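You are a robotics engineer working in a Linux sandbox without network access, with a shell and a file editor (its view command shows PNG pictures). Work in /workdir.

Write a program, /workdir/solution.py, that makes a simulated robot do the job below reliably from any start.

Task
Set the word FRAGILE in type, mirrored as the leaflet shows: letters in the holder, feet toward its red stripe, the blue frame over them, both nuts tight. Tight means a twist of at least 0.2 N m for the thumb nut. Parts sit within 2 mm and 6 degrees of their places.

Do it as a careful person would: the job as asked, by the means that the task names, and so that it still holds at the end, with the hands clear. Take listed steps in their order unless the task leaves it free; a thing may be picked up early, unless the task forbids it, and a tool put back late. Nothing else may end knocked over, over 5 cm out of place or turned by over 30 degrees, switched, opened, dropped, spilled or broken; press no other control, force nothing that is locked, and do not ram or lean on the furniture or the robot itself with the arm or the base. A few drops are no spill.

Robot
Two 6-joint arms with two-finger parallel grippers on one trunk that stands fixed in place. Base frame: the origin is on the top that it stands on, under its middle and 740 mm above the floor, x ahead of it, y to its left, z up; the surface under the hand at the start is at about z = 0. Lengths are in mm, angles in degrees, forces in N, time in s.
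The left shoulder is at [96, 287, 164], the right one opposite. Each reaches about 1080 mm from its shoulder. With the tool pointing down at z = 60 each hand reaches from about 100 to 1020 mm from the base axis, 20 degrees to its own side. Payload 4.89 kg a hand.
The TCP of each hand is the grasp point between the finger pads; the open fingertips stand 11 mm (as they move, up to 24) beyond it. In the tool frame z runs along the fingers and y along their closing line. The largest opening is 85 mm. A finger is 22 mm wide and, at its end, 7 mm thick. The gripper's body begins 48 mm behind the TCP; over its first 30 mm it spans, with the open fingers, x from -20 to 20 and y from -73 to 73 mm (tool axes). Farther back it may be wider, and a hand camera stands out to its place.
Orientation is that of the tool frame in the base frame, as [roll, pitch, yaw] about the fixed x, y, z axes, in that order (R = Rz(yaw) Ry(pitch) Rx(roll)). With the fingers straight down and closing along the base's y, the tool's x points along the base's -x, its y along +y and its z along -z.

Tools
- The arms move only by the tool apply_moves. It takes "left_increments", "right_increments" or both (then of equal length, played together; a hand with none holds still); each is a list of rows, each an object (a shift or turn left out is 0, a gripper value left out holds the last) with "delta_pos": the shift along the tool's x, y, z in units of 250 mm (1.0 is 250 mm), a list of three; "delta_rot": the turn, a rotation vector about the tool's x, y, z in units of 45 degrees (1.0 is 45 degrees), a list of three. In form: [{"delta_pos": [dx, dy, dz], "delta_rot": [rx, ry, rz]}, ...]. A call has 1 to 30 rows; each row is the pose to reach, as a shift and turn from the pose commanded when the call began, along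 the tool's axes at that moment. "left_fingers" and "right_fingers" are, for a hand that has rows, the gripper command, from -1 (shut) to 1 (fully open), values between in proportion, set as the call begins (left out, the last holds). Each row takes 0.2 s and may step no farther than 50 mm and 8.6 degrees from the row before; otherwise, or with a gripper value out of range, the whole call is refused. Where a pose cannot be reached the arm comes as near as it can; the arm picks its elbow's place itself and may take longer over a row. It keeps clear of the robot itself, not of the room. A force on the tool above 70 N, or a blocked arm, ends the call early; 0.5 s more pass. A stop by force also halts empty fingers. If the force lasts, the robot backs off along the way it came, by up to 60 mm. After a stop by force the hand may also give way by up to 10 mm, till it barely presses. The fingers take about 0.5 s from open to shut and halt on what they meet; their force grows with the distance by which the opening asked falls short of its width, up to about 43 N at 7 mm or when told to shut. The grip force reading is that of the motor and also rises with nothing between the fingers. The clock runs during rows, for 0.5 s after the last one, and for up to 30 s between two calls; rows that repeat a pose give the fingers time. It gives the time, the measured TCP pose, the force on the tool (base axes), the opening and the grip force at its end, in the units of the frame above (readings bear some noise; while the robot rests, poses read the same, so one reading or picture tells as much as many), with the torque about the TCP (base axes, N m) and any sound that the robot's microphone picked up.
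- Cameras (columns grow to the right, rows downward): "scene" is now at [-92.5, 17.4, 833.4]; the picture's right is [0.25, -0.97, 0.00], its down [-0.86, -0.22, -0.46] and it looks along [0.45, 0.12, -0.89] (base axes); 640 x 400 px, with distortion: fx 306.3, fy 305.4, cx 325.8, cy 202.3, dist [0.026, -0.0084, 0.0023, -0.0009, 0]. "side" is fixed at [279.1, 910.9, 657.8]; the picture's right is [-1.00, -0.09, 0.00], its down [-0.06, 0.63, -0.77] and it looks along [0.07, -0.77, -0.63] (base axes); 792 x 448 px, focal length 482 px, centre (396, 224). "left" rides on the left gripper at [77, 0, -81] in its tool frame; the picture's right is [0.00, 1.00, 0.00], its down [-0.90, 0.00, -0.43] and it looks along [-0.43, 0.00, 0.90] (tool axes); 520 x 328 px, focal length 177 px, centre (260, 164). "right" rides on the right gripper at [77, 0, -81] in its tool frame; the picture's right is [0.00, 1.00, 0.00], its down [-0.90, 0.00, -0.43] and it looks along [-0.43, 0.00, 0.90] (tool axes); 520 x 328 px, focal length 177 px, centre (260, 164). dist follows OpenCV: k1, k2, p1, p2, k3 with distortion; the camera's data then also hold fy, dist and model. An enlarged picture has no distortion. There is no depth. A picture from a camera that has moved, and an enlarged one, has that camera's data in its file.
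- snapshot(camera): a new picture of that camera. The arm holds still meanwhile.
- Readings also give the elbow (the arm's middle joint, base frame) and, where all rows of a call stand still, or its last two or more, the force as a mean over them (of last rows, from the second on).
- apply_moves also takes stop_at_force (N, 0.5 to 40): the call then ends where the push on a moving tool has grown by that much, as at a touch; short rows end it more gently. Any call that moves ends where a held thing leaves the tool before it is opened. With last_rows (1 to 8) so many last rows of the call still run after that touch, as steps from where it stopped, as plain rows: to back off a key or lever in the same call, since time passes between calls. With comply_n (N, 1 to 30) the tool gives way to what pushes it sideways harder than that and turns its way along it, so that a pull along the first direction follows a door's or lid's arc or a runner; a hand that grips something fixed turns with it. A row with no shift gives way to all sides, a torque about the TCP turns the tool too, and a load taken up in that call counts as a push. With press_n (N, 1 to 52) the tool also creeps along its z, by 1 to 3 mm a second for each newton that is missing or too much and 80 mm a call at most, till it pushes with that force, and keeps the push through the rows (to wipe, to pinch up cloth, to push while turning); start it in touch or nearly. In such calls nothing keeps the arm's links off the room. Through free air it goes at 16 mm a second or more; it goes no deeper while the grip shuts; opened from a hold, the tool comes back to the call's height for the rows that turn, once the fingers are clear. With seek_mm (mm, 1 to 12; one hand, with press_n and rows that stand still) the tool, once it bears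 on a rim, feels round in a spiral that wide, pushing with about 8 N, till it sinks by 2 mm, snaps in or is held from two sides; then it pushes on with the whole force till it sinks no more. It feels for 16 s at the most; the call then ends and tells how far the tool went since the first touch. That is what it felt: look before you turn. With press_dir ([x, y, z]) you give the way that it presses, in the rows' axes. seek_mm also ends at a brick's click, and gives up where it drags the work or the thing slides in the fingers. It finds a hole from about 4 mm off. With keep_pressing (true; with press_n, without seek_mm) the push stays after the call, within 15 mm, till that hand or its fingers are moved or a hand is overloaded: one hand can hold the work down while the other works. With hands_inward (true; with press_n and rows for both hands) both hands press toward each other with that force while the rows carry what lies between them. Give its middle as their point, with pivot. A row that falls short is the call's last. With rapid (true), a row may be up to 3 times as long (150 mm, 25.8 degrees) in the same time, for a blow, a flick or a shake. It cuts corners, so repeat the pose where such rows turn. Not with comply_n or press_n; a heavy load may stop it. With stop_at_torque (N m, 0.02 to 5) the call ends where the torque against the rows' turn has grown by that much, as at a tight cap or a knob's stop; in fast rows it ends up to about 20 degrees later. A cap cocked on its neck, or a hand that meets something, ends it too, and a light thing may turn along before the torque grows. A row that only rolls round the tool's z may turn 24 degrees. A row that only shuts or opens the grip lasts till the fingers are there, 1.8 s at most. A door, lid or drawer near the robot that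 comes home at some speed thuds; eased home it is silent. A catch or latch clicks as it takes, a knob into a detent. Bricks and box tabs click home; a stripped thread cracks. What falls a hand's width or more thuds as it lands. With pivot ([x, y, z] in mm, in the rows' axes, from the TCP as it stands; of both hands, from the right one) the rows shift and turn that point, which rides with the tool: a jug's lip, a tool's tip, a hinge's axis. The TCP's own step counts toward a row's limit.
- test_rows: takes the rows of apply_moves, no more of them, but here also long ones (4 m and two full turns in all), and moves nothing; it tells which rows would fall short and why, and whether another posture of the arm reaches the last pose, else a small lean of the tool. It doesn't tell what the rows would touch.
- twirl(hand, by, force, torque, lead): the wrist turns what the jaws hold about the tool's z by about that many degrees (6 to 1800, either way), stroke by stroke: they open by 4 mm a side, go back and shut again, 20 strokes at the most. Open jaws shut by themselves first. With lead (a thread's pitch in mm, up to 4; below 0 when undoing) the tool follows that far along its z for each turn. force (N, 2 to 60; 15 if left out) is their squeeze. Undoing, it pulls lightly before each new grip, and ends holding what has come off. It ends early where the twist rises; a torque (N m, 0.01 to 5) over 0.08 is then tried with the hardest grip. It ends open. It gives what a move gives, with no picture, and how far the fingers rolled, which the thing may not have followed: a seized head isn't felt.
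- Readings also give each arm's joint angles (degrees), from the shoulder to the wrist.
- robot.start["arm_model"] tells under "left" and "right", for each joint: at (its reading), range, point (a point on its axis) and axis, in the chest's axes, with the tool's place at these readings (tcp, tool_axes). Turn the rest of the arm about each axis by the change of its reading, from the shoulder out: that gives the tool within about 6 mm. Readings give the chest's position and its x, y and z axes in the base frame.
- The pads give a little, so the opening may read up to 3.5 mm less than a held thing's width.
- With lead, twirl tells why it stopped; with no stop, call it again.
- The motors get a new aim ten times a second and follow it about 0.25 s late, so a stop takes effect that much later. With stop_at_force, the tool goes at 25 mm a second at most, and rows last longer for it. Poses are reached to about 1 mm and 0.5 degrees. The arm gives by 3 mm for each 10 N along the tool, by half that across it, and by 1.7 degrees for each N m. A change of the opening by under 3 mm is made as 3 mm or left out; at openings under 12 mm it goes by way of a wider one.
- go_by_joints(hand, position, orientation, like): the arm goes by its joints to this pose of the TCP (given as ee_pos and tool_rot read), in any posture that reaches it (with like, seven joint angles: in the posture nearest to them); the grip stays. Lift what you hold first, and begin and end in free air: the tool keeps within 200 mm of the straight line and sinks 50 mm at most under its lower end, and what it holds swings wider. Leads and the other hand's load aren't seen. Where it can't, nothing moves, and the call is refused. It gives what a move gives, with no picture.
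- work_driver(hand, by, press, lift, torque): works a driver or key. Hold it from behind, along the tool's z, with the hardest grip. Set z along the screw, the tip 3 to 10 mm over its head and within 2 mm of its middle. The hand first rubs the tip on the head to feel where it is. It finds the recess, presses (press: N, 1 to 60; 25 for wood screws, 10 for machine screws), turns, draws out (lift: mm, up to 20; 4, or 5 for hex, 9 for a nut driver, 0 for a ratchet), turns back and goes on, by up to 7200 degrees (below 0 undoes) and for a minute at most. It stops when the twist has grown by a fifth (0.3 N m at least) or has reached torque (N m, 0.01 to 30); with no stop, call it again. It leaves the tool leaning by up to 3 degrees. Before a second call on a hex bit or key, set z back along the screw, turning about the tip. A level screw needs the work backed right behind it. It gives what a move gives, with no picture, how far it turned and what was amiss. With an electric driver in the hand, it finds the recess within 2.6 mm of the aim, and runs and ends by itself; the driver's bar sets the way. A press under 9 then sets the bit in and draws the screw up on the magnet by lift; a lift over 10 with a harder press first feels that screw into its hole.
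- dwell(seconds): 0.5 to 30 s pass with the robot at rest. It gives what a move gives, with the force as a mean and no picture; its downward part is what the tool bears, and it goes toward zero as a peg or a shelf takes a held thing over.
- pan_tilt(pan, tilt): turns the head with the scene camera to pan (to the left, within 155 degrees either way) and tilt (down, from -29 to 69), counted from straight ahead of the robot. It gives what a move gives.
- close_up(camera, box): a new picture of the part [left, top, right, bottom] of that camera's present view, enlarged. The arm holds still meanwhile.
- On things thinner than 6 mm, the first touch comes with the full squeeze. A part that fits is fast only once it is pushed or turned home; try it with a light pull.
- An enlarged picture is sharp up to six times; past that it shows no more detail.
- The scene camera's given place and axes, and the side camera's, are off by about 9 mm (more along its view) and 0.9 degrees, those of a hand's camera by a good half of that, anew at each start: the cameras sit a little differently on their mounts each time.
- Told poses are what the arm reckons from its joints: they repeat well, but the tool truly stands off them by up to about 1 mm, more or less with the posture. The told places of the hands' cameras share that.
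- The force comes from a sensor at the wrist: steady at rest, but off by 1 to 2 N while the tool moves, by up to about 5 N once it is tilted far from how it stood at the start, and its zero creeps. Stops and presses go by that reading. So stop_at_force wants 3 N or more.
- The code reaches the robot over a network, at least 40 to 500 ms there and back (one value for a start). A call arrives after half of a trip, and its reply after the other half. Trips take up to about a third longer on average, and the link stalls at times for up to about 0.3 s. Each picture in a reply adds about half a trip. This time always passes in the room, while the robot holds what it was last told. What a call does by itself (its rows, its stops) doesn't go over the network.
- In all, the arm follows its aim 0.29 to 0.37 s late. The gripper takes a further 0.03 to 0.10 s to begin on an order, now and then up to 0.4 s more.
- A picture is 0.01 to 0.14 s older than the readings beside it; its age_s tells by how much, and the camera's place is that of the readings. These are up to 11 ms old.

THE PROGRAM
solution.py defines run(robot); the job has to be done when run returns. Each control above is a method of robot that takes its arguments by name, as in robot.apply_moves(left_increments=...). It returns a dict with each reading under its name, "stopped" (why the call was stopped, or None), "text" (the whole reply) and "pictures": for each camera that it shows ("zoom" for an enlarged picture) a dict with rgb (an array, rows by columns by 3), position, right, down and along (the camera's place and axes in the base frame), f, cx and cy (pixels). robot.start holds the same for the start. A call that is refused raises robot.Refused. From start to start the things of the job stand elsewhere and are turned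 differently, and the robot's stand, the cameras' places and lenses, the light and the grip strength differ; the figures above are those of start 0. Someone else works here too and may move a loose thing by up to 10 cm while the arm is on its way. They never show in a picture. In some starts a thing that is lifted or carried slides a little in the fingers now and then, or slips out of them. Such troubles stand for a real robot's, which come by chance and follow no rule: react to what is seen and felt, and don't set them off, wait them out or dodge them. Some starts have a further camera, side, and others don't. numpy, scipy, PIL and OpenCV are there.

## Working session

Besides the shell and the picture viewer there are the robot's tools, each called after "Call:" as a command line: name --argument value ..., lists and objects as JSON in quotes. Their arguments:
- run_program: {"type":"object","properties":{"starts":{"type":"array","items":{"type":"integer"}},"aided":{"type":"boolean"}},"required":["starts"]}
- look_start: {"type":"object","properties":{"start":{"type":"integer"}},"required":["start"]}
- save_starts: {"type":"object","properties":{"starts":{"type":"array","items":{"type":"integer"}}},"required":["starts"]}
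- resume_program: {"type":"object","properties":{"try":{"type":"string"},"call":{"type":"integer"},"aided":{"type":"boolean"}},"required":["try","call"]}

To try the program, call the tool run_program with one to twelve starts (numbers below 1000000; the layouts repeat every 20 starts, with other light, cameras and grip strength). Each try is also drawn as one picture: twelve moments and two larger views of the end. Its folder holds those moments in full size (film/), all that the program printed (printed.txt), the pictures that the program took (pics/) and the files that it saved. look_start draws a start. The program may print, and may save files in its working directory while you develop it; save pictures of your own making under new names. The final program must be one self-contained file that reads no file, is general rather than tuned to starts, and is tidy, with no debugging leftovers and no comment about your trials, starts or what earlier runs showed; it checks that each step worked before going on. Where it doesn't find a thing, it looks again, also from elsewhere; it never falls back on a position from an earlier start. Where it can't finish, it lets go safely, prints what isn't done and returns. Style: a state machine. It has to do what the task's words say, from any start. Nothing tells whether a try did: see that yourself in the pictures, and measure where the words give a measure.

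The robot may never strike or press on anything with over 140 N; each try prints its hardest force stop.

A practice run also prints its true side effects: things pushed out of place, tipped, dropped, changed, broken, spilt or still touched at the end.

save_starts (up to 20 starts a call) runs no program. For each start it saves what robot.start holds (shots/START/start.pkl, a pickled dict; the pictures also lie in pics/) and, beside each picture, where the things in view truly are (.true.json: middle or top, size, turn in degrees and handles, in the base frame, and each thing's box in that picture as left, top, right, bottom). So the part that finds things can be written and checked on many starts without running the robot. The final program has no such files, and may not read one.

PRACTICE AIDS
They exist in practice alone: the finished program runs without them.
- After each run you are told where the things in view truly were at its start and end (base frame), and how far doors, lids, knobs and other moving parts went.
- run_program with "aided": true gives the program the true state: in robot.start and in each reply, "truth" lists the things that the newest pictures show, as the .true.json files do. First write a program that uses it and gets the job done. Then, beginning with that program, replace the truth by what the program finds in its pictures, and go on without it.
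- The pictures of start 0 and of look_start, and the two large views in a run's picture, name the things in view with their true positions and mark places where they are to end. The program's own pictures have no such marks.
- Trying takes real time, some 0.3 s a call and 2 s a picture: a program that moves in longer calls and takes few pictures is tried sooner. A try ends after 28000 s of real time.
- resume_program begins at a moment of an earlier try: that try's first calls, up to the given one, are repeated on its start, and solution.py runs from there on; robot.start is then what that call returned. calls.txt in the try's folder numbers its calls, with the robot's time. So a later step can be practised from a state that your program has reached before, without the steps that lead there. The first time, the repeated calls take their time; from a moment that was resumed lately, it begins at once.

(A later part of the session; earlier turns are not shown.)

```bash
cd /workdir/dev; cat parts/50_arm.py parts/60_plan.py
```

```text
# ---------------------------------------------------------------- the arms

UPPER_ARM, FOREARM, WRIST_LINK, WRIST_OFFSET, HAND_LENGTH = 425.0, 392.0, 100.0, 134.0, 242.0
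OPEN = 85.0
SAFE_HEIGHT = 360.0
HEIGHTS = (0, 115, 150, 210, 290, SAFE_HEIGHT)    # at which the hand may travel
FINGER = ((0, 8, 7), (4, 11, 7), (9, 11, 9), (16, 12, 13), (26, 12, 16), (38, 14, 22), (50, 20, 34), (62, 20, 40))
HAND = [(0, y, -66, 24) for y in (-48, -24, 0, 24, 48)] + [(0, 0, z, 46) for z in (-105, -145, -190)] + [
    (82, 0, -96, 34), (-42, 0, -105, 28)]


def hand_balls(opening):
    """The hand as balls (x, y, z, radius) in the tool frame."""
    fingers = [(x * wide, side * (opening / 2 + y * thick), finger_reach(opening) - back, 0)
               for back, wide, thick in FINGER for x in (-1, 0, 1) for y in (0, 0.5, 1) for side in (-1, 1)]
    return np.array(fingers + HAND, float)


class Room:
    """Obstacles as rounded boxes: (pose, half sizes, radius)."""

    def __init__(self, blocks):
        back = inv(np.array([pose for pose, _, _ in blocks]))
        self.turns, self.shifts = back[:, :3, :3], back[:, :3, 3:]
        self.halves = np.array([half for _, half, _ in blocks], float)[..., None]
        self.radii = np.array([radius for _, _, radius in blocks], float)[:, None]

    def clearance(self, balls):
        out = np.abs(self.turns @ balls[:, :3].T + self.shifts) - self.halves
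        distance = np.sqrt((np.maximum(out, 0) ** 2).sum(1)) + np.minimum(out.max(1), 0)
        return (distance - self.radii - balls[:, 3]).min()


class Link:
    """The robot and its latest readings."""

    def __init__(self, robot):
        self.robot, self.reading = robot, robot.start

    def call(self, control, **arguments):
        self.reading = getattr(self.robot, control)(**arguments)
        return self.reading['stopped']


class Arm:
    def __init__(self, link, name):
        self.link, self.name = link, name
        self.side = 1 if name == 'right' else -1
        start = link.robot.start
        self.shoulder = np.add(start['arm_model'][name]['point'][0], start['chest position'])
        self.aim = self.pose
        self.parking = self.tucked(-150 * self.side)
        self.camera = Camera(link.robot, name, lambda: self.pose, (5, 5, 5, 0.6, 0.6, 0.6))

    @property
    def pose(self):
        pose = shift(*self.link.reading[self.name + '_ee_pos'])
        pose[:3, :3] = Rotation.from_euler('xyz', self.link.reading[self.name + '_tool_rot'], degrees=True).as_matrix()
        return pose

    @property
    def opening(self):
        return self.link.reading[self.name + '_width']

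    @property
    def force(self):
        return np.array(self.link.reading[self.name + '_wrist_force'])

    @property
    def parked(self):
        return gap(self.aim, self.parking)[0] < 20

    def plane(self, place, along):
        """The wrist's centre, the heading of the arm's plane and the direction of the wrist link in it."""
        wrist = place - HAND_LENGTH * along
        x, y, _ = wrist - self.shoulder
        heading = np.degrees(np.arctan2(y, x) - self.side * np.arcsin(min(WRIST_OFFSET / np.hypot(x, y), 1)))
        return wrist, heading, unit(cross(along, level(heading + 90)))

    def roll(self, pose):
        """The angle of the last joint."""
        link = self.plane(pose[:3, 3], pose[:3, 2])[2]
        return np.degrees(np.arctan2(link @ pose[:3, 1], -link @ pose[:3, 0]))

    def rolled(self, place, along, roll):
        return axes(-self.plane(place, along)[2], along, place) @ turn(Z, roll)

    def tucked(self, heading):
        """A high pose near the arm's base, in which it can swing round freely."""
        place = self.shoulder + 380 * level(heading) + self.side * WRIST_OFFSET * level(heading + 90)
        return self.rolled(np.r_[place[:2], SAFE_HEIGHT], -Z, 0)

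    def posture(self, pose):
        """The wrist's centre, heading, the forearm's end in the arm's plane and its distance from the shoulder."""
        wrist, heading, link = self.plane(pose[:3, 3], pose[:3, 2])
        end = wrist - WRIST_LINK * link - self.side * WRIST_OFFSET * level(heading + 90)
        return wrist, heading, end, length(end - self.shoulder)

    def strain(self, pose):
        """How awkward a pose is for this arm; infinite where it is out of reach."""
        _, heading, end, stretch = self.posture(pose)
        lean, roll = angle(pose[:3, 2], -Z), abs(self.roll(pose))
        behind = (end - self.shoulder) @ level(heading) < 20
        if behind or not 162 < stretch < 800 or lean > 66 or roll > 169 or abs(heading) > 165:
            return np.inf
        return (lean / 30) ** 2 + max(0, 215 - stretch) / 25 + max(0, stretch - 740) / 30 + max(0, roll - 150) / 20

    def link_balls(self, pose):
        """Wrist and forearm, and the upper arm, as balls in the base frame."""
        wrist, heading, end, stretch = self.posture(pose)
        along, aside = (end - self.shoulder) / stretch, level(heading + 90)
        run = np.clip((stretch ** 2 + UPPER_ARM ** 2 - FOREARM ** 2) / (2 * stretch), 0, UPPER_ARM)
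        elbow = self.shoulder + run * along + np.sqrt(UPPER_ARM ** 2 - run ** 2) * cross(along, aside)
        offset = self.side * WRIST_OFFSET * aside
        lower = np.vstack([wrist, end + offset, np.linspace(end, elbow, 7)])
        upper = np.linspace(self.shoulder, elbow, 7) + offset
        return np.c_[lower, np.full(9, 55)], np.c_[upper, np.full(7, 66)]

    def balls(self, pose, hand):
        return np.vstack([np.c_[moved(pose, hand[:, :3]), hand[:, 3]], self.link_balls(pose)[0]])

    def path(self, start, end, arc=False, step=45.0):
        """Poses for rows from one pose to another, straight or round the arm's base, within the wrist's range."""
        rolls = self.roll(start), self.roll(end)
        polar = [np.log(complex(*(pose[:3, 3] - self.shoulder)[:2])) for pose in (start, end)]
        steady = gap(start, end)[1] < 20 and abs(rolls[1] - rolls[0]) < 90 and not arc
        rotation = untwist(inv(start) @ end) * [0, 0, 0, 1, 1, 1]

        def at(share):
            between = start + share * (end - start)
            place = between[:3, 3]
            if steady:
                return shift(*(place - start[:3, 3])) @ start @ twist(share * rotation)
            if arc:
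                spot = np.exp(polar[0] + share * (polar[1] - polar[0]))
                place[:2] = self.shoulder[:2] + [spot.real, spot.imag]
            return self.rolled(place, unit(between[:3, 2]), rolls[0] + share * (rolls[1] - rolls[0]))

        shares = np.linspace(0, 1, 2 if steady else 17)
        samples = [at(share) for share in shares]
        rows = np.cumsum([0] + [max(*np.divide(gap(a, b), (step, 7.6)), 1e-6) for a, b in zip(samples, samples[1:])])
        count = int(np.ceil(rows[-1]))
        return [at(share) for share in np.interp(np.arange(1, count + 1) / count * rows[-1], rows, shares)]

    def legs(self, corners, arcs=()):
        return [self.path(a, b, k in arcs) for k, (a, b) in enumerate(zip(corners, corners[1:])) if max(gap(a, b)) > 0.01]

    def high_road(self, start, end, height=SAFE_HEIGHT):
        """Legs that rise, draw the hand in, swing it round and reach out again."""
        start_in, end_in = (self.tucked(self.side * min(self.side * self.posture(pose)[1], 30)) for pose in (start, end))
        return self.legs([start, raised(start, height), start_in, end_in, raised(end, height), end], [2])

    def routes(self, start, end, room, hand):
        """Clear ways between two poses, each a list of legs: straight and curved, as low as may be, then the high road."""
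        ends = [(pose[:3, 3], room.clearance(self.balls(pose, hand)) - 1) for pose in (start, end)]

        def clear(pose):
            margin = min(12, *(least + 0.1 * length(pose[:3, 3] - place) for place, least in ends))
            return room.clearance(self.balls(pose, hand)) >= margin

        def passable(legs):
            poses = [start] + sum(legs, [])
            halves = [shift(*(b - a)[:3, 3] / 2) @ a for a, b in zip(poses, poses[1:])]
            return all(np.isfinite(self.strain(pose)) for pose in poses[3:]) and all(map(clear, poses + halves))

        bends = [[], [1]] if all(self.side * self.posture(pose)[1] > -100 for pose in (start, end)) else []
        for height in HEIGHTS:
            for arcs in list(bends):
                legs = self.legs([start, raised(start, height), raised(end, height), end], arcs)
                if passable(legs):
                    bends.remove(arcs)
                    yield legs
        yield from itertools.islice(filter(passable, (self.high_road(start, end, h) for h in HEIGHTS[2:])), 1)

    def rows(self, poses):
        rows, rotation = [], np.zeros(3)
        for pose in poses:
            step = untwist(inv(self.aim) @ pose)
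            rotation = min((step[3:], step[3:] - 360 * unit(step[3:])), key=lambda way: length(way - rotation))
            rows.append({'delta_pos': (step[:3] / 250).tolist(), 'delta_rot': (rotation / 45).tolist()})
        return {self.name + '_increments': rows}

    def can_follow(self, legs):
        """Asks the robot whether it gets through these legs without meeting itself."""
        stride = sum(map(len, legs)) // (29 - len(legs)) + 1
        poses = [pose for leg in legs for pose in leg[::-stride][::-1]]
        try:
            return not poses or 'every row is in reach' in self.link.robot.test_rows(**self.rows(poses))['text']
        except self.link.robot.Refused:
            return False

    def settle(self, aim):
        """Keeps track of the commanded pose, from which the rows count and which the readings only round."""
        step = untwist(inv(aim) @ self.pose)
        step[:3] *= 1 if length(step[:3]) > 1.3 else 0.3
        step[3:] *= 1 if length(step[3:]) > 0.8 else 0.3
        self.aim = aim @ twist(step)

    def play(self, poses, **options):
        """Plays the poses as rows; gives the reason if the robot stopped early."""
        for first in range(0, len(poses), 20):
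            part = poses[first:first + 20]
            stopped = self.link.call('apply_moves', **self.rows(part), **options)
            self.settle(part[-1])
            if stopped or gap(self.pose, part[-1])[0] > 15:
                return stopped or 'it fell short'
        return None

    def follow(self, legs):
        for leg in legs:
            stopped = self.play(leg)
            if stopped:
                raise Setback(f'the {self.name} arm stopped: {stopped}')

    def go(self, pose, step=45.0):
        self.follow([self.path(self.aim, pose, step=step)])

    def feel(self, pose, step, force):
        """Moves toward a pose till the hand meets something; tells whether it did."""
        return bool(self.play(self.path(self.aim, pose, step=step), stop_at_force=force))

    def set_fingers(self, opening):
        if abs(opening - self.opening) > 2:
            self.play([self.aim] * 3, **{self.name + '_fingers': opening / 42.5 - 1})

    def resting_torque(self, count):
        """The mean of so many readings of the torque about the vertical, once the hand has come to rest."""
        torques = []
        for _ in range(count + 1):
            self.link.call('dwell', seconds=0.5)
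            torques.append(self.link.reading[self.name + '_moment'][2])
        return np.mean(torques[1:])

    def look(self, point, zoom):
        view = self.camera.look(point, zoom)
        view.screens = [(finger_screen(self.opening), view.tool)]
        return view

    def viewpoints(self, target, distance, side=None):
        """Poses from which the camera sees a target, the best first: from above, or from the side given."""
        options = []
        for yaw, lean, off_axis in itertools.product(range(0, 360, 15), (0, -20, 20), (15, 26, 40)):
            pose = axes(level(yaw), -Z, (0, 0, 0)) @ turn(Y, lean)
            sight = pose[:3, :3] @ turn(Y, -off_axis)[:3, 2]
            pose[:3, 3] = target - distance * sight - moved(pose, self.camera.mount[:3, 3])
            cost = self.strain(pose) + abs(self.roll(pose) - self.roll(self.aim)) / 300 + abs(off_axis - 18) / 15
            options.append((cost + (0 if side is None else angle(-sight, side) / 8), pose))
        return sorted((option for option in options if np.isfinite(option[0])), key=lambda option: option[0])


# ---------------------------------------------------------------- choosing a grip

STANDOFF = 75.0    # how far back along the fingers an approach begins
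HOVER = 68.0       # the height at which a part's underside is carried
CLUTTER = 44.0     # the height of the loose parts
SLACK = 15.0       # how much wider than a part the fingers open
STAGE = 10.0       # the cost of a stop on the table


@dataclass(eq=False)
class Faces:
    """Two opposite faces by which a part can be held."""
    across: np.ndarray
    width: float
    half: float      # half their breadth
    bottom: float
    top: float
    middle: tuple    # the point between them at which they are taken
    depth: float     # how far the fingertips reach past that
    least: float     # the area that a pad has to cover
    final: bool      # whether the part can be fitted by them

    def covered(self, grip, bottom, top):
        """The area under a pad, between two heights."""
        points = grid(np.arange(0.5 - self.half, self.half), np.arange(bottom + 0.5, top))
        points = points[..., :1] * cross(Z, self.across) + points[..., 1:2] * Z + (*self.middle[:2], 0)
        x, _, z = moved(inv(grip), points).T
        return np.sum(np.abs(x) < np.minimum(11, 8 + finger_reach(self.width) - z), where=z < finger_reach(self.width))


def faces_of(part):
    if part.kind == 'frame':
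        return [Faces(Y, width, 30, 0, FRAME_HEIGHT, (x, y, 4), 2.5, 90, x == y == 0)
                for x in (0, -35, 35) for y, width in ((0, 47.8), (-18.7, 10.4), (18.7, 10.4))]
    if part.kind != 'nut':
        return [Faces(Y, 24.8, 10.3, 9.5, 31, (0, 0, 23), 9, 130, True),
                Faces(X, 20.6, 12.4, 0, 31, (0, 0, 22), 9, 130, False)]
    up = part.pose[2, :3]
    ways = [unit(cross(up, Z))] if 8 < angle(up, Z) < 172 else [level(way) for way in range(15, 180, 30)]
    return [Faces(way, 25.1, 3.5, 4, NUT_HEIGHT, (0, 0, 8.5), 5.5, 30, True) for way in ways]


@dataclass(eq=False)
class Plan:
    arm: Arm
    part: Sighting
    faces: Faces
    grip: np.ndarray           # the tool's pose in the part's frame
    cost: float
    goal: np.ndarray = None    # where the part is to go
    label: str = None          # its place in the holder, or None if it is set down for a new grip

    @property
    def grasp(self):
        return self.part.pose @ self.grip

    @property
    def standoff(self):
        return self.grasp @ shift(z=-STANDOFF)

    def over(self, pose):
        """The tool's pose that holds the part over this pose of it, at carrying height."""
        lowest = moved(pose, SHAPES[self.part.kind].corners)[:, 2].min()
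        return shift(z=max(HOVER - lowest, 20)) @ pose @ self.grip

    def balls(self):
        """The hand with the part in it."""
        points = moved(inv(self.grip), SHAPES[self.part.kind].points[::7])
        return np.vstack([hand_balls(self.faces.width), np.c_[points, np.ones(len(points))]])


class Planner:
    def __init__(self, bench, arms):
        self.bench, self.arms = bench, arms
        self.failures = []    # arm, tool pose and added cost of grips that didn't work

    def room(self, arm, floor, **choice):
        blocks = self.bench.blocks(floor, **choice)
        for other in self.arms:
            blocks.append((shift(*other.shoulder) @ shift(z=-80), (0, 0, 80), 80))
            if other is not arm:
                blocks += [(shift(*ball[:3]), (0, 0, 0), ball[3]) for ball in np.vstack(other.link_balls(other.parking))]
        return Room(blocks)

    def switch(self, arm):
        """The cost of going over to this arm."""
        return 1.5 * (arm.parked and not all(other.parked for other in self.arms))

    def effort(self, arm, pose, start=None):
        """The cost of a pose, counting the way there and earlier failures near it."""
        strain = arm.strain(pose)
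        if np.isfinite(strain):
            strain += sum(cost for other, old, cost in self.failures if other is arm and max(gap(old, pose)) < 9)
            strain += abs(arm.roll(pose) - arm.roll(arm.aim if start is None else start)) / 250
        return strain + (self.switch(arm) if start is None else 0)

    def grips(self, part, floor, leans):
        """Grips as (faces, pose, cost) whose fingertips stay above the floor."""
        up = part.pose[2, :3]
        for faces, lean in itertools.product(faces_of(part), leans):
            along = turn(faces.across, lean)[:3, :3] @ -Z
            rise = up - faces.across * (up @ faces.across)
            if angle(-along, up) > 66:
                continue
            grip = axes(cross(faces.across, along), along,
                        faces.middle + (faces.depth - finger_reach(faces.width)) * along)
            tips = np.vstack([hand_balls(faces.width + slack)[:36, :3] for slack in (0, SLACK)])
            if faces.bottom > 8:
                grip = shift(z=max(0, faces.bottom + 0.5 - moved(grip, tips)[:, 2].min())) @ grip
            grip = shift(*rise / (rise @ up) * max(0, floor - moved(part.pose @ grip, tips)[:, 2].min())) @ grip
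            area = faces.covered(grip, faces.bottom, faces.top)
            if area < faces.least or (faces.bottom > 8 and faces.covered(grip, -1, faces.bottom - 0.5)):
                continue
            if not self.bench.on_boards(moved(part.pose @ grip, tips)):
                for way in (0, 180):
                    yield faces, grip @ turn(Z, way), 2 * faces.least / area + length(faces.middle[:2]) / 30

    def picks(self, part, floor, leans):
        """Plans, as yet without a goal, by which an arm gets a part off the table; the best first."""
        plans = []
        rooms = [self.room(arm, floor - 2.1, without=part) for arm in self.arms]
        for (faces, grip, cost), (arm, room) in itertools.product(self.grips(part, floor, leans), zip(self.arms, rooms)):
            plan, hand = Plan(arm, part, faces, grip, cost), hand_balls(faces.width + SLACK)
            plan.cost += self.effort(arm, plan.grasp) + arm.strain(plan.standoff) / 2
            if np.isfinite(plan.cost):
                clearance = min(room.clearance(arm.balls(plan.grasp @ shift(z=-back), hand))
                                for back in (0, 12, 25, 45, STANDOFF))
                plans += [plan] * int(clearance >= 2)
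        return sorted(plans, key=lambda plan: plan.cost)

    def into_holder(self, part, floor):
        """The best plan that takes a part straight to its place, or None."""
        plans = []
        for plan in self.picks(part, floor, [0]):
            if not plan.faces.final:
                continue
            arm, hand = plan.arm, hand_balls(plan.faces.width + SLACK)
            room = self.room(arm, 0, without=part, assembly=False)
            for label in self.bench.labels(part):
                for goal in (self.bench.holder @ seat for seat in seats(label)):
                    pose = goal @ plan.grip
                    cost = plan.cost + self.effort(arm, pose, plan.grasp) + length((goal - part.pose)[:3, 3]) / 500
                    if cost < min([other.cost for other in plans], default=np.inf) and room.clearance(
                            arm.balls(pose, hand)) > 3:
                        plans.append(replace(plan, cost=cost, goal=goal, label=label))
        return plans[-1] if plans else None

    def free_spots(self, part):
        """Spots on the bare table with room all round, near the part and apart from each other."""
        room, spots = Room(self.bench.blocks(-200, without=part)), []
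        ranked = [(max(0, 75 - room.clearance(np.array([[*spot[:2], 20, 0]]))), spot) for spot in self.bench.bare]
        for crowding, spot in sorted(ranked, key=lambda item: 8 * item[0] + length(item[1] - part.middle)):
            if crowding < 35 and all(length(spot - other) > 55 for other in spots):
                spots.append(spot)
        return spots[:10]

    def set_downs(self, plan, attitude, spots):
        """The plan with each of its best goals off the holder, in this attitude."""
        arm, shape, plans = plan.arm, SHAPES[plan.part.kind], []
        if angle((attitude @ plan.grip)[:3, 2], -Z) > 66:
            return
        goals = [(rank / 6, resting(shape, turn(Z, yaw) @ attitude, spot))
                 for rank, spot in enumerate(spots) for yaw in range(0, 360, 30)]
        if plan.part.kind == 'frame':
            goals += [(-1, self.bench.risers @ shift(z=RISER_HEIGHT) @ turn(Z, way)) for way in (0, 180)]
        for cost, goal in goals:
            cost += plan.cost + self.effort(arm, goal @ plan.grip, plan.grasp)
            plans += [replace(plan, cost=cost, goal=goal)] * int(np.isfinite(cost))
        room, hand = self.room(arm, -1.5, without=plan.part), hand_balls(plan.faces.width + SLACK)
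        body = np.c_[shape.points[::5], np.zeros(len(shape.points[::5]))]
        for plan in sorted(plans, key=lambda plan: plan.cost)[:40]:
            balls = [arm.balls(plan.goal @ plan.grip @ shift(z=-back), hand) for back in (0, 25, 50)]
            balls.append(np.c_[moved(plan.goal, body[:, :3]) + 3 * Z, body[:, 3]])
            if room.clearance(np.vstack(balls)) > 2:
                yield plan

    def by_stages(self, part, floor, stages):
        """The best plan that sets a part down from where it gets to its place with fewer stages, or None."""
        spots, plans = self.free_spots(part), []
        for plan in self.picks(part, floor, [0] if part.kind == 'frame' else range(-165, 181, 15)):
            attitudes = [np.eye(4)] if stages == 1 else [turn(plan.faces.across, way) for way in (-90, 90)]
            if len(plans) < 16:
                plans += [option for attitude in attitudes
                          for option in itertools.islice(self.set_downs(plan, attitude, spots), 2)]
        for plan in sorted(plans, key=lambda plan: plan.cost):
            staged = replace(part, pose=plan.goal)
            self.bench.replace(part, staged)
            onward = (part.kind == 'letter' and stages == 1) or self.plan(staged, stages - 1)
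            self.bench.replace(staged, part)
            if onward:
                return replace(plan, cost=plan.cost + STAGE * stages)
        return None

    def plan(self, part, stages):
        """A plan that needs this many stops off the holder, or None. The fingertips stay high if they can."""
        if stages > 1 and part.kind == 'frame':
            return None
        lowest = moved(part.pose, SHAPES[part.kind].corners)[:, 2].min()
        for floor in (BOARD_HEIGHT + 1, 1.5)[:1 + (lowest < 3)]:
            plan = self.by_stages(part, floor, stages) if stages else self.into_holder(part, floor)
            if plan:
                return plan
        return None

    def best(self, parts):
        plans = []
        for stages in range(3):
            plans += filter(None, (self.plan(part, stages) for part in parts))
            if any(plan.cost < STAGE * (stages + 1) + 2 for plan in plans):
                break
        return min(plans, key=lambda plan: plan.cost, default=None)
```

```bash
cd /workdir/dev; cat parts/70_job.py; cat tail_dbg.py mk.sh lg.sh
```

```text
# ---------------------------------------------------------------- the job

State = Enum('State', 'SURVEY TAKE_STOCK CHOOSE SEARCH INSPECT APPROACH PICK CARRY SET_DOWN ALIGN INSERT CHECK '
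                      'RUN_DOWN TIGHTEN VERIFY RECOVER GIVE_UP DONE')
MOST_SETBACKS, MOST_STEPS, MOST_ATTEMPTS = 18, 600, 4
LEAD = 1.0                                         # of the studs' thread
SEAT_TORQUE, TORQUE, LEAST_TORQUE = 0.3, 0.28, 0.23    # N m: while spinning; at rest, aimed for and accepted


class Job:
    """The state machine: each state is a method that gives the next state or raises a Setback."""

    def __init__(self, robot):
        self.link = Link(robot)
        self.arms = [Arm(self.link, name) for name in ('left', 'right')]
        self.bench = Bench()
        self.planner = Planner(self.bench, self.arms)
        self.head = self.head_views = self.sighted = None
        self.part = self.plan = self.label = None
        self.views = []                       # of the part that is to be taken
        self.gripped = self.descent = None    # the grip as it was taken; the tool's way from over a place into it
        self.holding, self.swept, self.attempts = False, False, 0

    def run(self):
        state, setbacks = State.SURVEY, 0
        for step in itertools.count():
            try:
                state = getattr(self, state.name.lower())()
            except (Setback, self.link.robot.Refused) as setback:
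                print(f'{state.name}: {setback}')
                setbacks += 1
                state = State.DONE if state is State.GIVE_UP else State.RECOVER
            if state is State.DONE:
                return
            if setbacks > MOST_SETBACKS or step > MOST_STEPS:
                state = State.GIVE_UP

    # ---- moving and looking

    def park(self, arm):
        if not arm.parked:
            routes = [] if self.bench.leaflet is None else arm.routes(
                arm.aim, arm.parking, self.planner.room(arm, CLUTTER), hand_balls(arm.opening))
            arm.follow(next(iter(routes), None) or arm.high_road(arm.aim, arm.parking))

    def travel(self, arm, pose, hand=None):
        """Takes a hand to a pose by a clear way; tells whether there was one."""
        room = self.planner.room(arm, CLUTTER, doubt=6 if self.bench.holder is not None else 25)
        for legs in arm.routes(arm.aim, pose, room, hand_balls(arm.opening) if hand is None else hand):
            for other in self.arms:
                if other is not arm:
                    self.park(other)
            if arm.can_follow(legs):
                self.arm = arm
                arm.follow(legs)
                return True
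        return False

    def calibrate_camera(self, arm):
        if not arm.camera.calibrated:
            arm.set_fingers(OPEN)
            view = arm.camera.look(moved(arm.pose, -30 * Z), 1.6)
            arm.camera.calibrated = calibrate(view, OPEN) > 0.6
        return arm.camera.calibrated

    def look_at(self, target, distance, zoom, side=None, arm=None):
        """A hand camera's view of a target, from above or from a side, or None if no hand gets there."""
        options = [(cost + self.planner.switch(each) + 3 * (each is not (arm or each)), each, pose)
                   for each in self.arms for cost, pose in each.viewpoints(target, distance, side)]
        rooms, tried = {each: self.planner.room(each, CLUTTER, doubt=20) for each in self.arms}, []
        for _, each, pose in sorted(options, key=lambda option: option[0]):
            fresh = len(tried) < 12 and all(other is not each or gap(old, pose)[1] > 35 for other, old in tried)
            if fresh and rooms[each].clearance(each.balls(pose, hand_balls(OPEN))) > 6:
                if self.travel(each, pose) and self.calibrate_camera(each):
                    return each.look(target, zoom)
                tried.append((each, pose))
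        return None

    def head_tiles(self):
        """Enlarged views of the head camera that cover the table."""
        if self.head is None:
            self.link.call('pan_tilt', pan=0, tilt=62)
            self.head = Camera(self.link.robot, 'scene', lambda: np.eye(4), (20, 20, 20, 0.08, 0.08, 0.9))
        head = self.head
        pixels = head.pixels(grid(range(0, 661, 30), range(-510, 631, 30))).reshape(-1, 2)
        zoom = min(6, 1600 / head.focal)
        size, overlap = head.size / zoom, 0.074 * head.focal
        low, high = np.maximum(pixels.min(0), 0), np.minimum(pixels.max(0), head.size)
        counts = np.ceil((high - low - overlap) / (size - overlap)).astype(int)
        centres = np.array(list(itertools.product(*map(np.linspace, low + size / 2, high - size / 2, counts))))
        return [head.enlarge(centre, zoom) for centre in centres
                if (np.abs(pixels - centre) < (size - overlap) / 2).all(1).any()]

    def holder_views(self, pose):
        """Measures the holder from both its sides and tells its ends apart by the stripe; gives the views."""
        bench, views, sights = self.bench, [], []
        for way in sorted((-1, 1), key=lambda way: way * pose[0, 1]):
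            view = self.look_at(moved(pose, 20 * Z), 200, 1.3, unit(Z + 0.6 * way * pose[:3, 1]))
            found = view and bench.find_holder(pose, view)
            if found:
                pose = levelled(found.pose)
                views.append(view)
                sights.append(found.pose)
        if not views:
            raise Setback("the holder wasn't found")
        poses = [levelled(np.mean(sights, 0)) @ turn(Z, way) for way in (0, 180)]
        for view, sight in zip(views, sights):
            view.told = poses[0] @ inv(sight) @ view.told
        redness = [stripe_redness(pose, views) for pose in poses]
        redness = [0.35 if value is None else value for value in redness]
        if abs(redness[0] - redness[1]) > 0.2:
            bench.holder = poses[np.argmax(redness)]
        elif bench.holder is not None and gap(poses[0], bench.holder)[1] < 45:
            bench.holder = poses[0]
        else:
            raise Setback("the holder's stripe wasn't found")
        return views

    def see_holder(self, view, screens):
        """The holder's pose as one close view shows it."""
        found = self.bench.find_holder(self.bench.holder, view, screens)
        if found is None:
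            raise Setback("the holder isn't where it was")
        self.bench.holder = levelled(found.pose)
        return found.pose

    def see_held(self, view):
        """Measures how the part sits in the fingers; gives its pose, or None if it isn't seen there."""
        kind = self.plan.part.kind
        found = in_fingers(kind, self.gripped, view)
        if found.share < 0.5:
            return None
        pose = shift(*unit(view.eye - found.pose[:3, 3]) * (0.3 if kind == 'nut' else 1.1)) @ found.pose
        self.plan.grip = inv(pose) @ view.tool    # from so near, a part seems a little farther off than it is
        return pose

    def seen_in_place(self, label, views):
        """A part's pose in the holder's frame, or None; one that should be there gets a second, closer look."""
        bench = self.bench
        pose = bench.seated(label, views, read=label not in bench.fitted)
        if pose is None and label in bench.fitted:
            view = self.look_at(moved(bench.holder @ PLACES[label], 10 * Z), 190, 1.1 if label == 'frame' else 1.8)
            if view:
                self.see_holder(view, [])
                pose = bench.seated(label, [view], read=False)
        return pose

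    def held_middle(self):
        return moved(self.arm.pose @ inv(self.plan.grip), SHAPES[self.plan.part.kind].middle)

    def lower(self, height):
        """Lowers the held part till it touches, which is expected at about this height."""
        arm = self.arm
        drop = moved(arm.aim @ inv(self.plan.grip), SHAPES[self.plan.part.kind].corners)[:, 2].min() - height
        resting_pose = shift(z=-drop) @ arm.aim
        if not arm.feel(shift(z=min(drop, 14)) @ resting_pose, 4, 5):
            arm.feel(shift(z=-6) @ resting_pose, 1.5, 4)

    def let_go(self, slack):
        """Opens the fingers a little and draws them back."""
        arm = self.arm
        arm.set_fingers(min(arm.opening + slack, OPEN))
        self.holding = False
        arm.go(arm.aim @ shift(z=-55), 20)

    # ---- the states

    def survey(self):
        for arm in self.arms:
            self.park(arm)
            arm.set_fingers(OPEN)
        self.head_views, self.swept = self.head_tiles(), False
        self.sighted = self.bench.sight_holder(Overview(self.head_views))
        return State.TAKE_STOCK

    def take_stock(self):
        bench = self.bench
        views = self.holder_views(levelled(self.sighted))
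        labels = [*bench.fitted, *bench.wanted]
        for step in reversed(STEPS):
            for label in (label for label in step if label in labels):
                bench.record(label, self.seen_in_place(label, views))
            if any(label in bench.fitted for label in step):
                break    # what lies under a fitted part can't have left
        sighted = min((self.sighted @ turn(Z, way) for way in (0, 180)), key=lambda pose: gap(pose, bench.holder)[1])
        view = self.head_views[0]
        self.head.error = inv(view.told) @ bench.holder @ inv(sighted) @ view.pose
        fit(bench.assembly, bench.holder, self.head_views, FIXED, (2, 1.5, 1, 1, 0.7, 0.7), camera=self.head)
        bench.list_parts(Overview(self.head_views))
        return State.CHOOSE

    def choose(self):
        bench = self.bench
        for self.label in NUTS:
            if self.label in bench.fitted and self.label not in bench.tight:
                return State.RUN_DOWN
        self.label = None
        if not bench.wanted:
            return State.VERIFY
        self.plan = self.planner.best([part for part in bench.loose if bench.labels(part)])
        if self.plan is None:
            return State.SEARCH
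        self.part = self.plan.part
        return State.INSPECT

    def search(self):
        """Looks with a hand at what the head couldn't tell, and then all over the table."""
        bench = self.bench
        doubtful = [part for part in bench.loose if part.kind == 'letter' or bench.labels(part)]
        for self.part in (part for part in doubtful if not part.inspected):
            self.plan = None
            return State.INSPECT
        self.plan = self.planner.best([part for part in doubtful if bench.needs(part)])
        if self.plan:
            self.part = self.plan.part
            return State.INSPECT
        if bench.unclear:
            spot = bench.unclear.pop(0)
            view = self.look_at(spot + 17 * Z, 175, 2.2)
            bench.replace(None, view and recognise(view, spot, 22, bench.taken()))
        elif not self.swept:
            self.swept = True
            targets = grid((160, 330, 480), (450, 160, -130, -400)).reshape(-1, 3)
            views = filter(None, (self.look_at(target, 290, 1.3) for target in targets))
            bench.collect(Overview(list(views)), np.False_)
        else:
            raise Setback(f"no part that can be taken was found for: {', '.join(bench.wanted)}")
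        return State.CHOOSE

    def inspect(self):
        """A first close look at the part, from another side than the one from which it is to be taken."""
        bench, plan, part = self.bench, self.plan, self.part
        part.inspected, frame = True, part.kind == 'frame'
        sides = [unit(Z + 0.45 * way * plan.grasp[:3, 1]) for way in (-1, 1)] if plan else [None]
        side = min(sides, key=lambda side: min([np.inf] + [
            cost for cost, _ in (plan.arm if plan else self.arm).viewpoints(part.middle, 175, side)]))
        view = self.look_at(part.middle, 230 if frame else 175, 1.3 if frame else 2.2, side, plan and plan.arm)
        if view is None:
            raise Setback(f'no hand gets a view of the {part.kind}')
        bench.replace(part, None)
        spot = part.middle * (1, 1, 0) + bench.ground(part.middle) * Z
        found = refit(part, [view], 25) if frame else recognise(view, spot, 14, bench.taken())
        self.views = [view]
        if found and found.kind == 'letter' and found.pose[2, 2] > -0.5:
            facing = self.look_at(found.middle, 190, 2.6, unit(found.pose[:3, 2] + 0.8 * Z))
            found = facing and refit(found, [view, facing], 6)
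            found = found and (named(found, facing) or found)
            self.views = [facing, view]
        if found is None:
            bench.refuted.append(part.middle)
            raise Setback(f"the {part.kind} isn't where it was seen")
        for label in bench.labels(found):
            if length(found.pose[:3, 3] - moved(bench.holder, PLACES[label][:3, 3])) < 9:
                self.label = label
                if self.confirm(view):
                    return State.CHOOSE
        self.part = replace(found, inspected=True)
        bench.replace(None, self.part)
        return State.APPROACH if bench.needs(self.part) else State.CHOOSE

    def approach(self):
        """Brings the open hand before the part and looks once more, at the part and at its neighbours."""
        bench, arrived = self.bench, None
        for _ in range(10):
            self.plan = plan = self.planner.best([self.part])
            if plan is None:
                return State.CHOOSE
            arm = plan.arm
            if arrived is arm and max(gap(arm.aim, plan.standoff)) < 14:
                arm.set_fingers(plan.faces.width + SLACK)
                return State.PICK
            if not self.travel(arm, plan.standoff):
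                self.planner.failures.append((arm, plan.grasp, np.inf))
                continue
            if not self.calibrate_camera(arm):
                raise Setback(f"the {arm.name} camera doesn't see its fingers")
            arm.set_fingers(plan.faces.width + SLACK)
            view = arm.look(self.part.middle, 1.1 if self.part.kind == 'frame' else 2.2)
            arrived, views = arm, self.views + [view]
            found = refit(self.part, views, 6)
            if found is None:
                raise Setback(f"the {self.part.kind} isn't where it was seen")
            bench.replace(self.part, found)
            self.part = found
            for other in bench.loose:
                if other is not found and other.kind != 'frame' and length(other.middle - found.middle) < 80:
                    bench.replace(other, refit(other, views, 8) or other)
        raise Setback(f'no way to the {self.part.kind} was found')

    def pick(self):
        arm, plan = self.arm, self.plan
        lifted, room = plan.over(plan.part.pose), self.planner.room(arm, CLUTTER, without=plan.part)
        if not any(arm.can_follow([[plan.grasp, lifted], *legs, [plan.goal @ plan.grip]])
                   for legs in arm.routes(lifted, plan.over(plan.goal), room, plan.balls())):
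            self.planner.failures += [(arm, plan.goal @ plan.grip, 6), (arm, plan.grasp, 4)]
            return State.APPROACH
        self.planner.failures.append((arm, plan.grasp, 3))
        arm.go(plan.standoff)
        if arm.feel(plan.grasp, 5, 8) and gap(arm.pose, plan.grasp)[0] > 2.5:
            raise Setback('the fingers met something')
        arm.set_fingers(0)
        if not -3.7 < arm.opening - plan.faces.width < 1.7:
            raise Setback(f'the fingers missed the {plan.part.kind}')
        self.holding, self.label, self.gripped, self.attempts = True, plan.label, plan.grip, 0
        self.bench.replace(plan.part, None)
        return State.CARRY

    def carry(self):
        arm, plan = self.arm, self.plan
        arm.go(plan.over(plan.part.pose), 20)
        if not self.travel(arm, plan.over(plan.goal), plan.balls()):
            raise Setback(f'there is no way on with the {plan.part.kind}')
        return State.ALIGN if plan.label else State.SET_DOWN

    def set_down(self):
        """Sets the part down off the holder, to be taken anew."""
        arm, plan = self.arm, self.plan
        self.see_held(arm.look(self.held_middle(), 1.15 if plan.part.kind == 'frame' else 1.8))
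        pose, hand = plan.goal @ plan.grip, hand_balls(plan.faces.width + SLACK)
        if np.isfinite(arm.strain(pose)) and self.planner.room(arm, -1).clearance(arm.balls(pose, hand)) > 1:
            arm.go(plan.over(plan.goal))
        self.lower(moved(plan.goal, SHAPES[plan.part.kind].corners)[:, 2].min())
        self.bench.replace(None, replace(plan.part, pose=arm.pose @ inv(plan.grip), inspected=False))
        self.let_go(SLACK)
        return State.CHOOSE

    def align(self):
        """Brings the part right over its place, seeing both in one picture."""
        arm, plan, shape = self.arm, self.plan, SHAPES[self.plan.part.kind]
        for _ in range(4):
            view = arm.look(self.held_middle() - 16 * Z, 1.15 if plan.label == 'frame' else 1.8)
            held = self.see_held(view)
            if held is None or angle(held[:3, 2], -view.tool[:3, 2]) > 25:
                raise Setback(f"the {plan.part.kind} doesn't sit right in the fingers")
            holder = self.see_holder(view, [(shape, held)])
            plan.goal = min((holder @ seat for seat in seats(plan.label)), key=lambda goal: gap(goal, held)[1])
            if plan.part.kind == 'nut':
                plan.goal = axes(held[:3, 0], Z, plan.goal[:3, 3])
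            self.descent = inv(view.tool) @ plan.goal @ plan.grip
            underside = shape.corners[shape.corners[:, 2] < 0.1]
            miss = moved(held, underside) - moved(plan.goal, underside)
            if length(miss[:, :2]).max() < 1.2:
                break
            seat = arm.aim @ self.descent
            arm.go(shift(z=HOVER - plan.goal[2, 3]) @ seat)
            self.descent = inv(arm.aim) @ seat
        return State.INSERT

    def insert(self):
        arm, plan = self.arm, self.plan
        seat = arm.aim @ self.descent
        first_touch, seated, force = {'frame': (30, 2.5, 14), 'nut': (12, 7.4, 5)}.get(plan.part.kind, (10, 2.2, 8))
        if not arm.feel(shift(z=first_touch) @ seat, 5, 6):
            arm.feel(shift(z=-2.5) @ seat, 1.5, force)
        height = arm.pose[2, 3] - seat[2, 3]
        if height > seated:
            self.attempts += 1
            arm.go(shift(z=HOVER - plan.goal[2, 3]) @ seat, 10)
            if self.attempts == MOST_ATTEMPTS:
                raise Setback(f'the {plan.label} stops {height:.0f} mm above its place')
            return State.ALIGN
        if plan.part.kind == 'nut':
            self.bench.record(plan.label, shift(z=height) @ PLACES[plan.label])
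            arm.set_fingers(plan.faces.width + 11)
            self.holding = False
            return State.RUN_DOWN
        self.let_go(11)
        return State.CHECK

    def confirm(self, view):
        """Records the part that is being fitted if the view shows it in its place; tells whether it does."""
        bench, label = self.bench, self.label
        self.see_holder(view, [(SHAPES[kind_of(label)], bench.holder @ PLACES[label])])
        bench.record(label, bench.seated(label, [view]))
        return label in bench.fitted

    def check(self):
        label = self.label
        middle = moved(self.bench.holder @ PLACES[label], SHAPES[kind_of(label)].middle)
        if not self.confirm(self.arm.look(middle, 1.1 if label == 'frame' else 1.8)):
            raise Setback(f"the {label} isn't in its place")
        return State.CHOOSE

    def run_down(self):
        """Spins a nut down its stud till it bears on the frame."""
        bench, label = self.bench, self.label
        above = PLACES[label][:3, 3] + (6.5 + finger_reach(25)) * Z
        if length(self.arm.aim[:3, 3] - moved(bench.holder, above)) > 25:
            options = [(arm, arm.rolled(moved(bench.holder, above + 50 * Z), -Z, roll))
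                       for arm in self.arms for roll in (-90, 0, 90)]
            options.sort(key=lambda option: self.planner.effort(*option))
            if not any(self.travel(arm, pose) and self.calibrate_camera(arm) for arm, pose in options):
                raise Setback(f'no hand gets to the {label}')
            self.arm.set_fingers(40)
            self.see_holder(self.arm.look(moved(bench.holder, above - 24 * Z), 1.8), [])
        arm, centre = self.arm, moved(bench.holder, above)
        for _ in range(4):
            pose = arm.rolled(centre, -Z, arm.roll(arm.aim))
            if arm.feel(pose, 5, 10) and gap(arm.pose, pose)[0] > 3:
                raise Setback(f'the fingers met something at the {label}')
            stopped = self.link.call('twirl', hand=arm.name, by=1800, lead=LEAD, torque=SEAT_TORQUE)
            arm.aim = arm.pose
            centre[:2] = arm.pose[:2, 3]
            if stopped:
                break
        if arm.opening < 20:
            raise Setback(f"the {label} isn't between the fingers")
        return State.TIGHTEN

    def tighten(self):
        """Turns the nut on slowly. Its thread drags while it turns, so only the twist that stays at rest counts."""
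        arm, bench, label = self.arm, self.bench, self.label
        if arm.roll(arm.aim) > 70:
            arm.go(arm.aim @ turn(Z, -120))
        zero, most = arm.resting_torque(3), 0.0
        arm.set_fingers(0)
        for _ in range(18):
            arm.follow([[arm.aim @ turn(Z, way) for way in np.linspace(0, 5, 41)[1:]]])
            most = max(most, arm.resting_torque(8) - zero)
            if most > TORQUE:
                break
        nut = inv(bench.holder) @ arm.pose @ turn(Z, 15)
        self.let_go(12)
        if most < LEAST_TORQUE:
            raise Setback(f'the {label} holds only {most:.2f} N m')
        print(f'The {label} holds {most:.2f} N m.')
        bench.tight.add(label)
        bench.record(label, nut)
        return State.CHOOSE

    def verify(self):
        bench = self.bench
        views = self.holder_views(bench.holder)
        amiss = [label for label in PLACES if self.seen_in_place(label, views) is None]
        for arm in self.arms:
            self.park(arm)
        print(f"Not seen in place: {', '.join(amiss)}." if amiss else f'{WORD} is set, framed and clamped.')
        return State.DONE

    def recover(self):
        """Puts back what the hand still holds and draws it clear."""
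        arm, plan = self.arm, self.plan
        arm.aim = arm.pose
        if self.holding and arm.opening > 5:
            self.holding = False
            arm.go(raised(arm.aim, plan.over(arm.aim @ inv(plan.grip))[2, 3]), 10)
            back = shift(*(plan.part.middle - self.held_middle())[:2]) @ arm.aim
            if not self.travel(arm, plan.over(plan.part.pose), plan.balls()):
                self.travel(arm, back, plan.balls())
            self.lower(moved(plan.part.pose, SHAPES[plan.part.kind].corners)[:, 2].min())
        self.holding = False
        if arm.aim[2, 3] < CLUTTER + 50:
            arm.set_fingers(min(arm.opening + 11, plan.faces.width + SLACK) if plan else arm.opening)
            for way in (-arm.aim[:3, 2], Z, unit(arm.parking[:3, 3] - arm.aim[:3, 3])):
                if not arm.feel(shift(*55 * way) @ arm.aim, 8, 12):
                    break
        return State.SURVEY

    def give_up(self):
        bench = self.bench
        undone = [label for label in PLACES if label not in (bench.tight if label in NUTS else bench.fitted)]
        print(f"Giving up. Not done: {', '.join(undone) or 'the last check'}.")
        self.recover()
        for arm in self.arms:
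            self.park(arm)
        return State.DONE


def run(robot):
    Job(robot).run()


# ======== development logging (not part of the final file)
import pickle as _pk, time as _time, builtins as _bi, traceback as _tb
np.set_printoptions(suppress=True)
_LOG = open('log.txt', 'w'); _J = [None]; _REC = []
def _t(): return _J[0].link.reading.get('time_s', 0) if _J[0] else 0
def log(*a): _LOG.write(f'{_t():7.1f} ' + ' '.join(map(str, a)) + '\n'); _LOG.flush()
def print(*a): log('##', *a); _bi.print(f'{_t():.0f}', *[str(x)[:150] for x in a])
def _p(T): return np.r_[T[:3, 3].round(1), round(np.degrees(np.arctan2(T[1, 0], T[0, 0])), 1), round(angle(T[:3, 2], Z), 1)].tolist()
_N = [0]; _TR = [None]
class _R:
    def __init__(s, r): s.r = r
    def __getattr__(s, n):
        f = getattr(s.r, n)
        if n not in ('close_up', 'test_rows', 'apply_moves', 'twirl'): return f
        def g(**k):
            if n == 'apply_moves' and DROPS and _J[0] and _J[0].holding and _ST[0] in ('carry', 'align'):
                j = _J[0]; kind, where = DROPS[0]
                if j.plan.part.kind == kind:
                    DROPS.pop(0); a = j.arm; j.holding = False; a.go(j.plan.over(j.plan.part.pose), 20); j.holding = True
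                    j.travel(a, j.bench.holder @ where @ j.plan.grip, j.plan.balls()); a.set_fingers(70); a.set_fingers(0)
                    raise Setback('practice drop')
            r = f(**k)
            if n == 'close_up': _TR[0] = r.get('truth')
            if n == 'test_rows' and 'every row is in reach' not in r['text']: log('   test_rows', len(list(k.values())[0]), r['text'][:260].replace('\n', ' '))
            if r.get('sound') or 'sound' in r['text']: log('   sound', r.get('sound') or r['text'][r['text'].index('sound'):][:100])
            return r
        return g
_ST = [None]; DROPS = []
def run(robot):
    Job(_R(robot)).run()
_vi = View.__init__
def _vinit(self, rgb, told, focal, centre, camera):
    _vi(self, rgb, told, focal, centre, camera); _N[0] += 1; self.n = _N[0]
    _pk.dump(dict(rgb=cv2.imencode('.png', rgb)[1], told=told, focal=focal, centre=centre, name=camera.name, mount=camera.mount, error=camera.error,
                  opening=_J[0].link.reading.get(camera.name + '_width'), truth=_TR[0]), open(f'v{self.n:03d}.pkl', 'wb'))
View.__init__ = _vinit
def _wrap(cls, name, show):
    f = getattr(cls, name) if cls else globals()[name]
    def g(*a, **k):
        t = _time.process_time(); r = f(*a, **k)
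        try: s = show(r, *a, **k)
        except Exception as e: s = 'LOGERR ' + repr(e)
        if s is not None: log('  ', name, s, f'[{_time.process_time() - t:.1f}s]')
        return r
    setattr(cls, name, g) if cls else globals().__setitem__(name, g)
def _s(x): return x and f'{x.kind} {_p(x.pose)} sh {x.share:.2f} ev {x.evidence:.0f}'
_wrap(None, 'recognise', lambda r, v, spot, *a: f'v{v.n} {spot.round()} -> {_s(r)}')
_wrap(None, 'refit', lambda r, p, vs, *a: f'{[v.n for v in vs]} {p.kind} {_p(p.pose)} -> {_s(r)}')
_wrap(None, 'calibrate', lambda r, v, o: f'v{v.n} {r:.2f} {untwist(v.camera.error).round(2)}')
_wrap(Bench, 'seated', lambda r, b, l, vs, **k: f'{l} {[v.n for v in vs]} {r is not None and _p(r)} sh {_BF[0].share:.2f}')
_wrap(Planner, 'best', lambda r, *a: r and f'{r.part.kind} {r.arm.name} {r.label} cost {r.cost:.1f} w {r.faces.width} grasp {_p(r.grasp)} goal {_p(r.goal)}')
_wrap(Job, 'travel', lambda r, j, arm, pose, *a, **k: f'{arm.name} {_p(pose)} {r}')
_wrap(Job, 'holder_views', lambda r, j, p: f'{[v.n for v in r]} {_p(j.bench.holder)}')
_wrap(Job, 'see_held', lambda r, j, v: f'v{v.n} {r is not None and _p(r)} sh {_IF[0].share:.2f} slid {(moved(inv(j.plan.grip), SHAPES[j.plan.part.kind].middle) - moved(inv(j.gripped), SHAPES[j.plan.part.kind].middle)).round(1)} {untwist(inv(j.plan.grip) @ j.gripped)[4]:.1f}d')
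_wrap(Arm, 'feel', lambda r, a, p, *x: f'{r} to {_p(p)} at {_p(a.pose)} F {a.force}')
_wrap(Arm, 'resting_torque', lambda r, a, n: f'{r:.3f} w {a.opening} roll {a.roll(a.pose):.0f}')
_wrap(Bench, 'find_holder', lambda r, b, p, v, *a: f'v{v.n} {r and (_p(r.pose), round(float(r.share), 2))}')
_wrap(Arm, 'set_fingers', lambda r, a, o: f'{o} -> {a.opening}')
_wrap(Link, 'call', lambda r, l, c, **k: (f'{c} {r} ' + (' '.join(x for x in l.reading['text'].splitlines() if x.startswith(('fingers r', 'strokes'))) if c == 'twirl' else '')) if r or c == 'twirl' else None)
_LF = [None]; _fit = fit
def fit(*a, **k):
    _LF[0] = _fit(*a, **k); return _LF[0]
_BF = [None]; _IF = [None]; _bf = best_fit; _inf = in_fingers
def best_fit(x):
    _BF[0] = _bf(x); return _BF[0]
def in_fingers(*a):
    _IF[0] = _inf(*a); return _IF[0]
_ins = Job.insert
def _insert(j):
    n = j.attempts; z = (j.arm.aim @ j.descent)[2, 3]; r = _ins(j)
    if j.attempts > n: print('retry', j.label)
    return r
Job.insert = _insert
def _state(name):
    f = getattr(Job, name)
    def g(self):
        _J[0] = self; _ST[0] = name; log(name.upper(), self.label or '')
        b = self.bench
        _REC.append((name, _N[0], dict(holder=b.holder, leaflet=b.leaflet, risers=b.risers, fitted=b.fitted, bare=b.bare, boards=b.boards if name == 'choose' and _REC[-1][0] == 'take_stock' else None, tight=set(b.tight),
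                                       loose=[(x.kind, x.pose) for x in b.loose]), self.plan and self.plan.grip, self.label))
        _pk.dump(_REC, open('states.pkl', 'wb'))
        if name == STOP_AT and len(b.fitted) >= STOP_FITTED: return State.DONE
        return f(self)
    setattr(Job, name, g)
STOP_AT, STOP_FITTED = None, 0
for _st in State:
    if _st is not State.DONE: _state(_st.name.lower())
#!/bin/bash
# mk.sh [extra python lines]: builds solution.py with the debug tail;  mk.sh final: clean file
cd /workdir/dev
if [ "$1" = final ]; then cat parts/*.py > ../solution.py; else { cat parts/*.py tail_dbg.py; echo "$1"; } > ../solution.py; fi
python -m pyflakes ../solution.py 2>/dev/null; python -c "import ast;ast.parse(open('/workdir/solution.py').read())"; wc -l ../solution.py
#!/bin/bash
# lg.sh run from to : compact log
f=$(ls -d /workdir/runs/*$1 | tail -1)/log.txt
grep -v 'recognise.*None' $f | awk -v a=$2 -v b=$3 '$1>=a && $1<=b' | grep -v -e 'call apply_moves.*as much as was asked' -e "${4:-zzzz}" | sed 's/; the commanded.*//; s/ \[0\.[0-9]s\]//; s/,//g; s/  */ /g' | cut -c1-165
```

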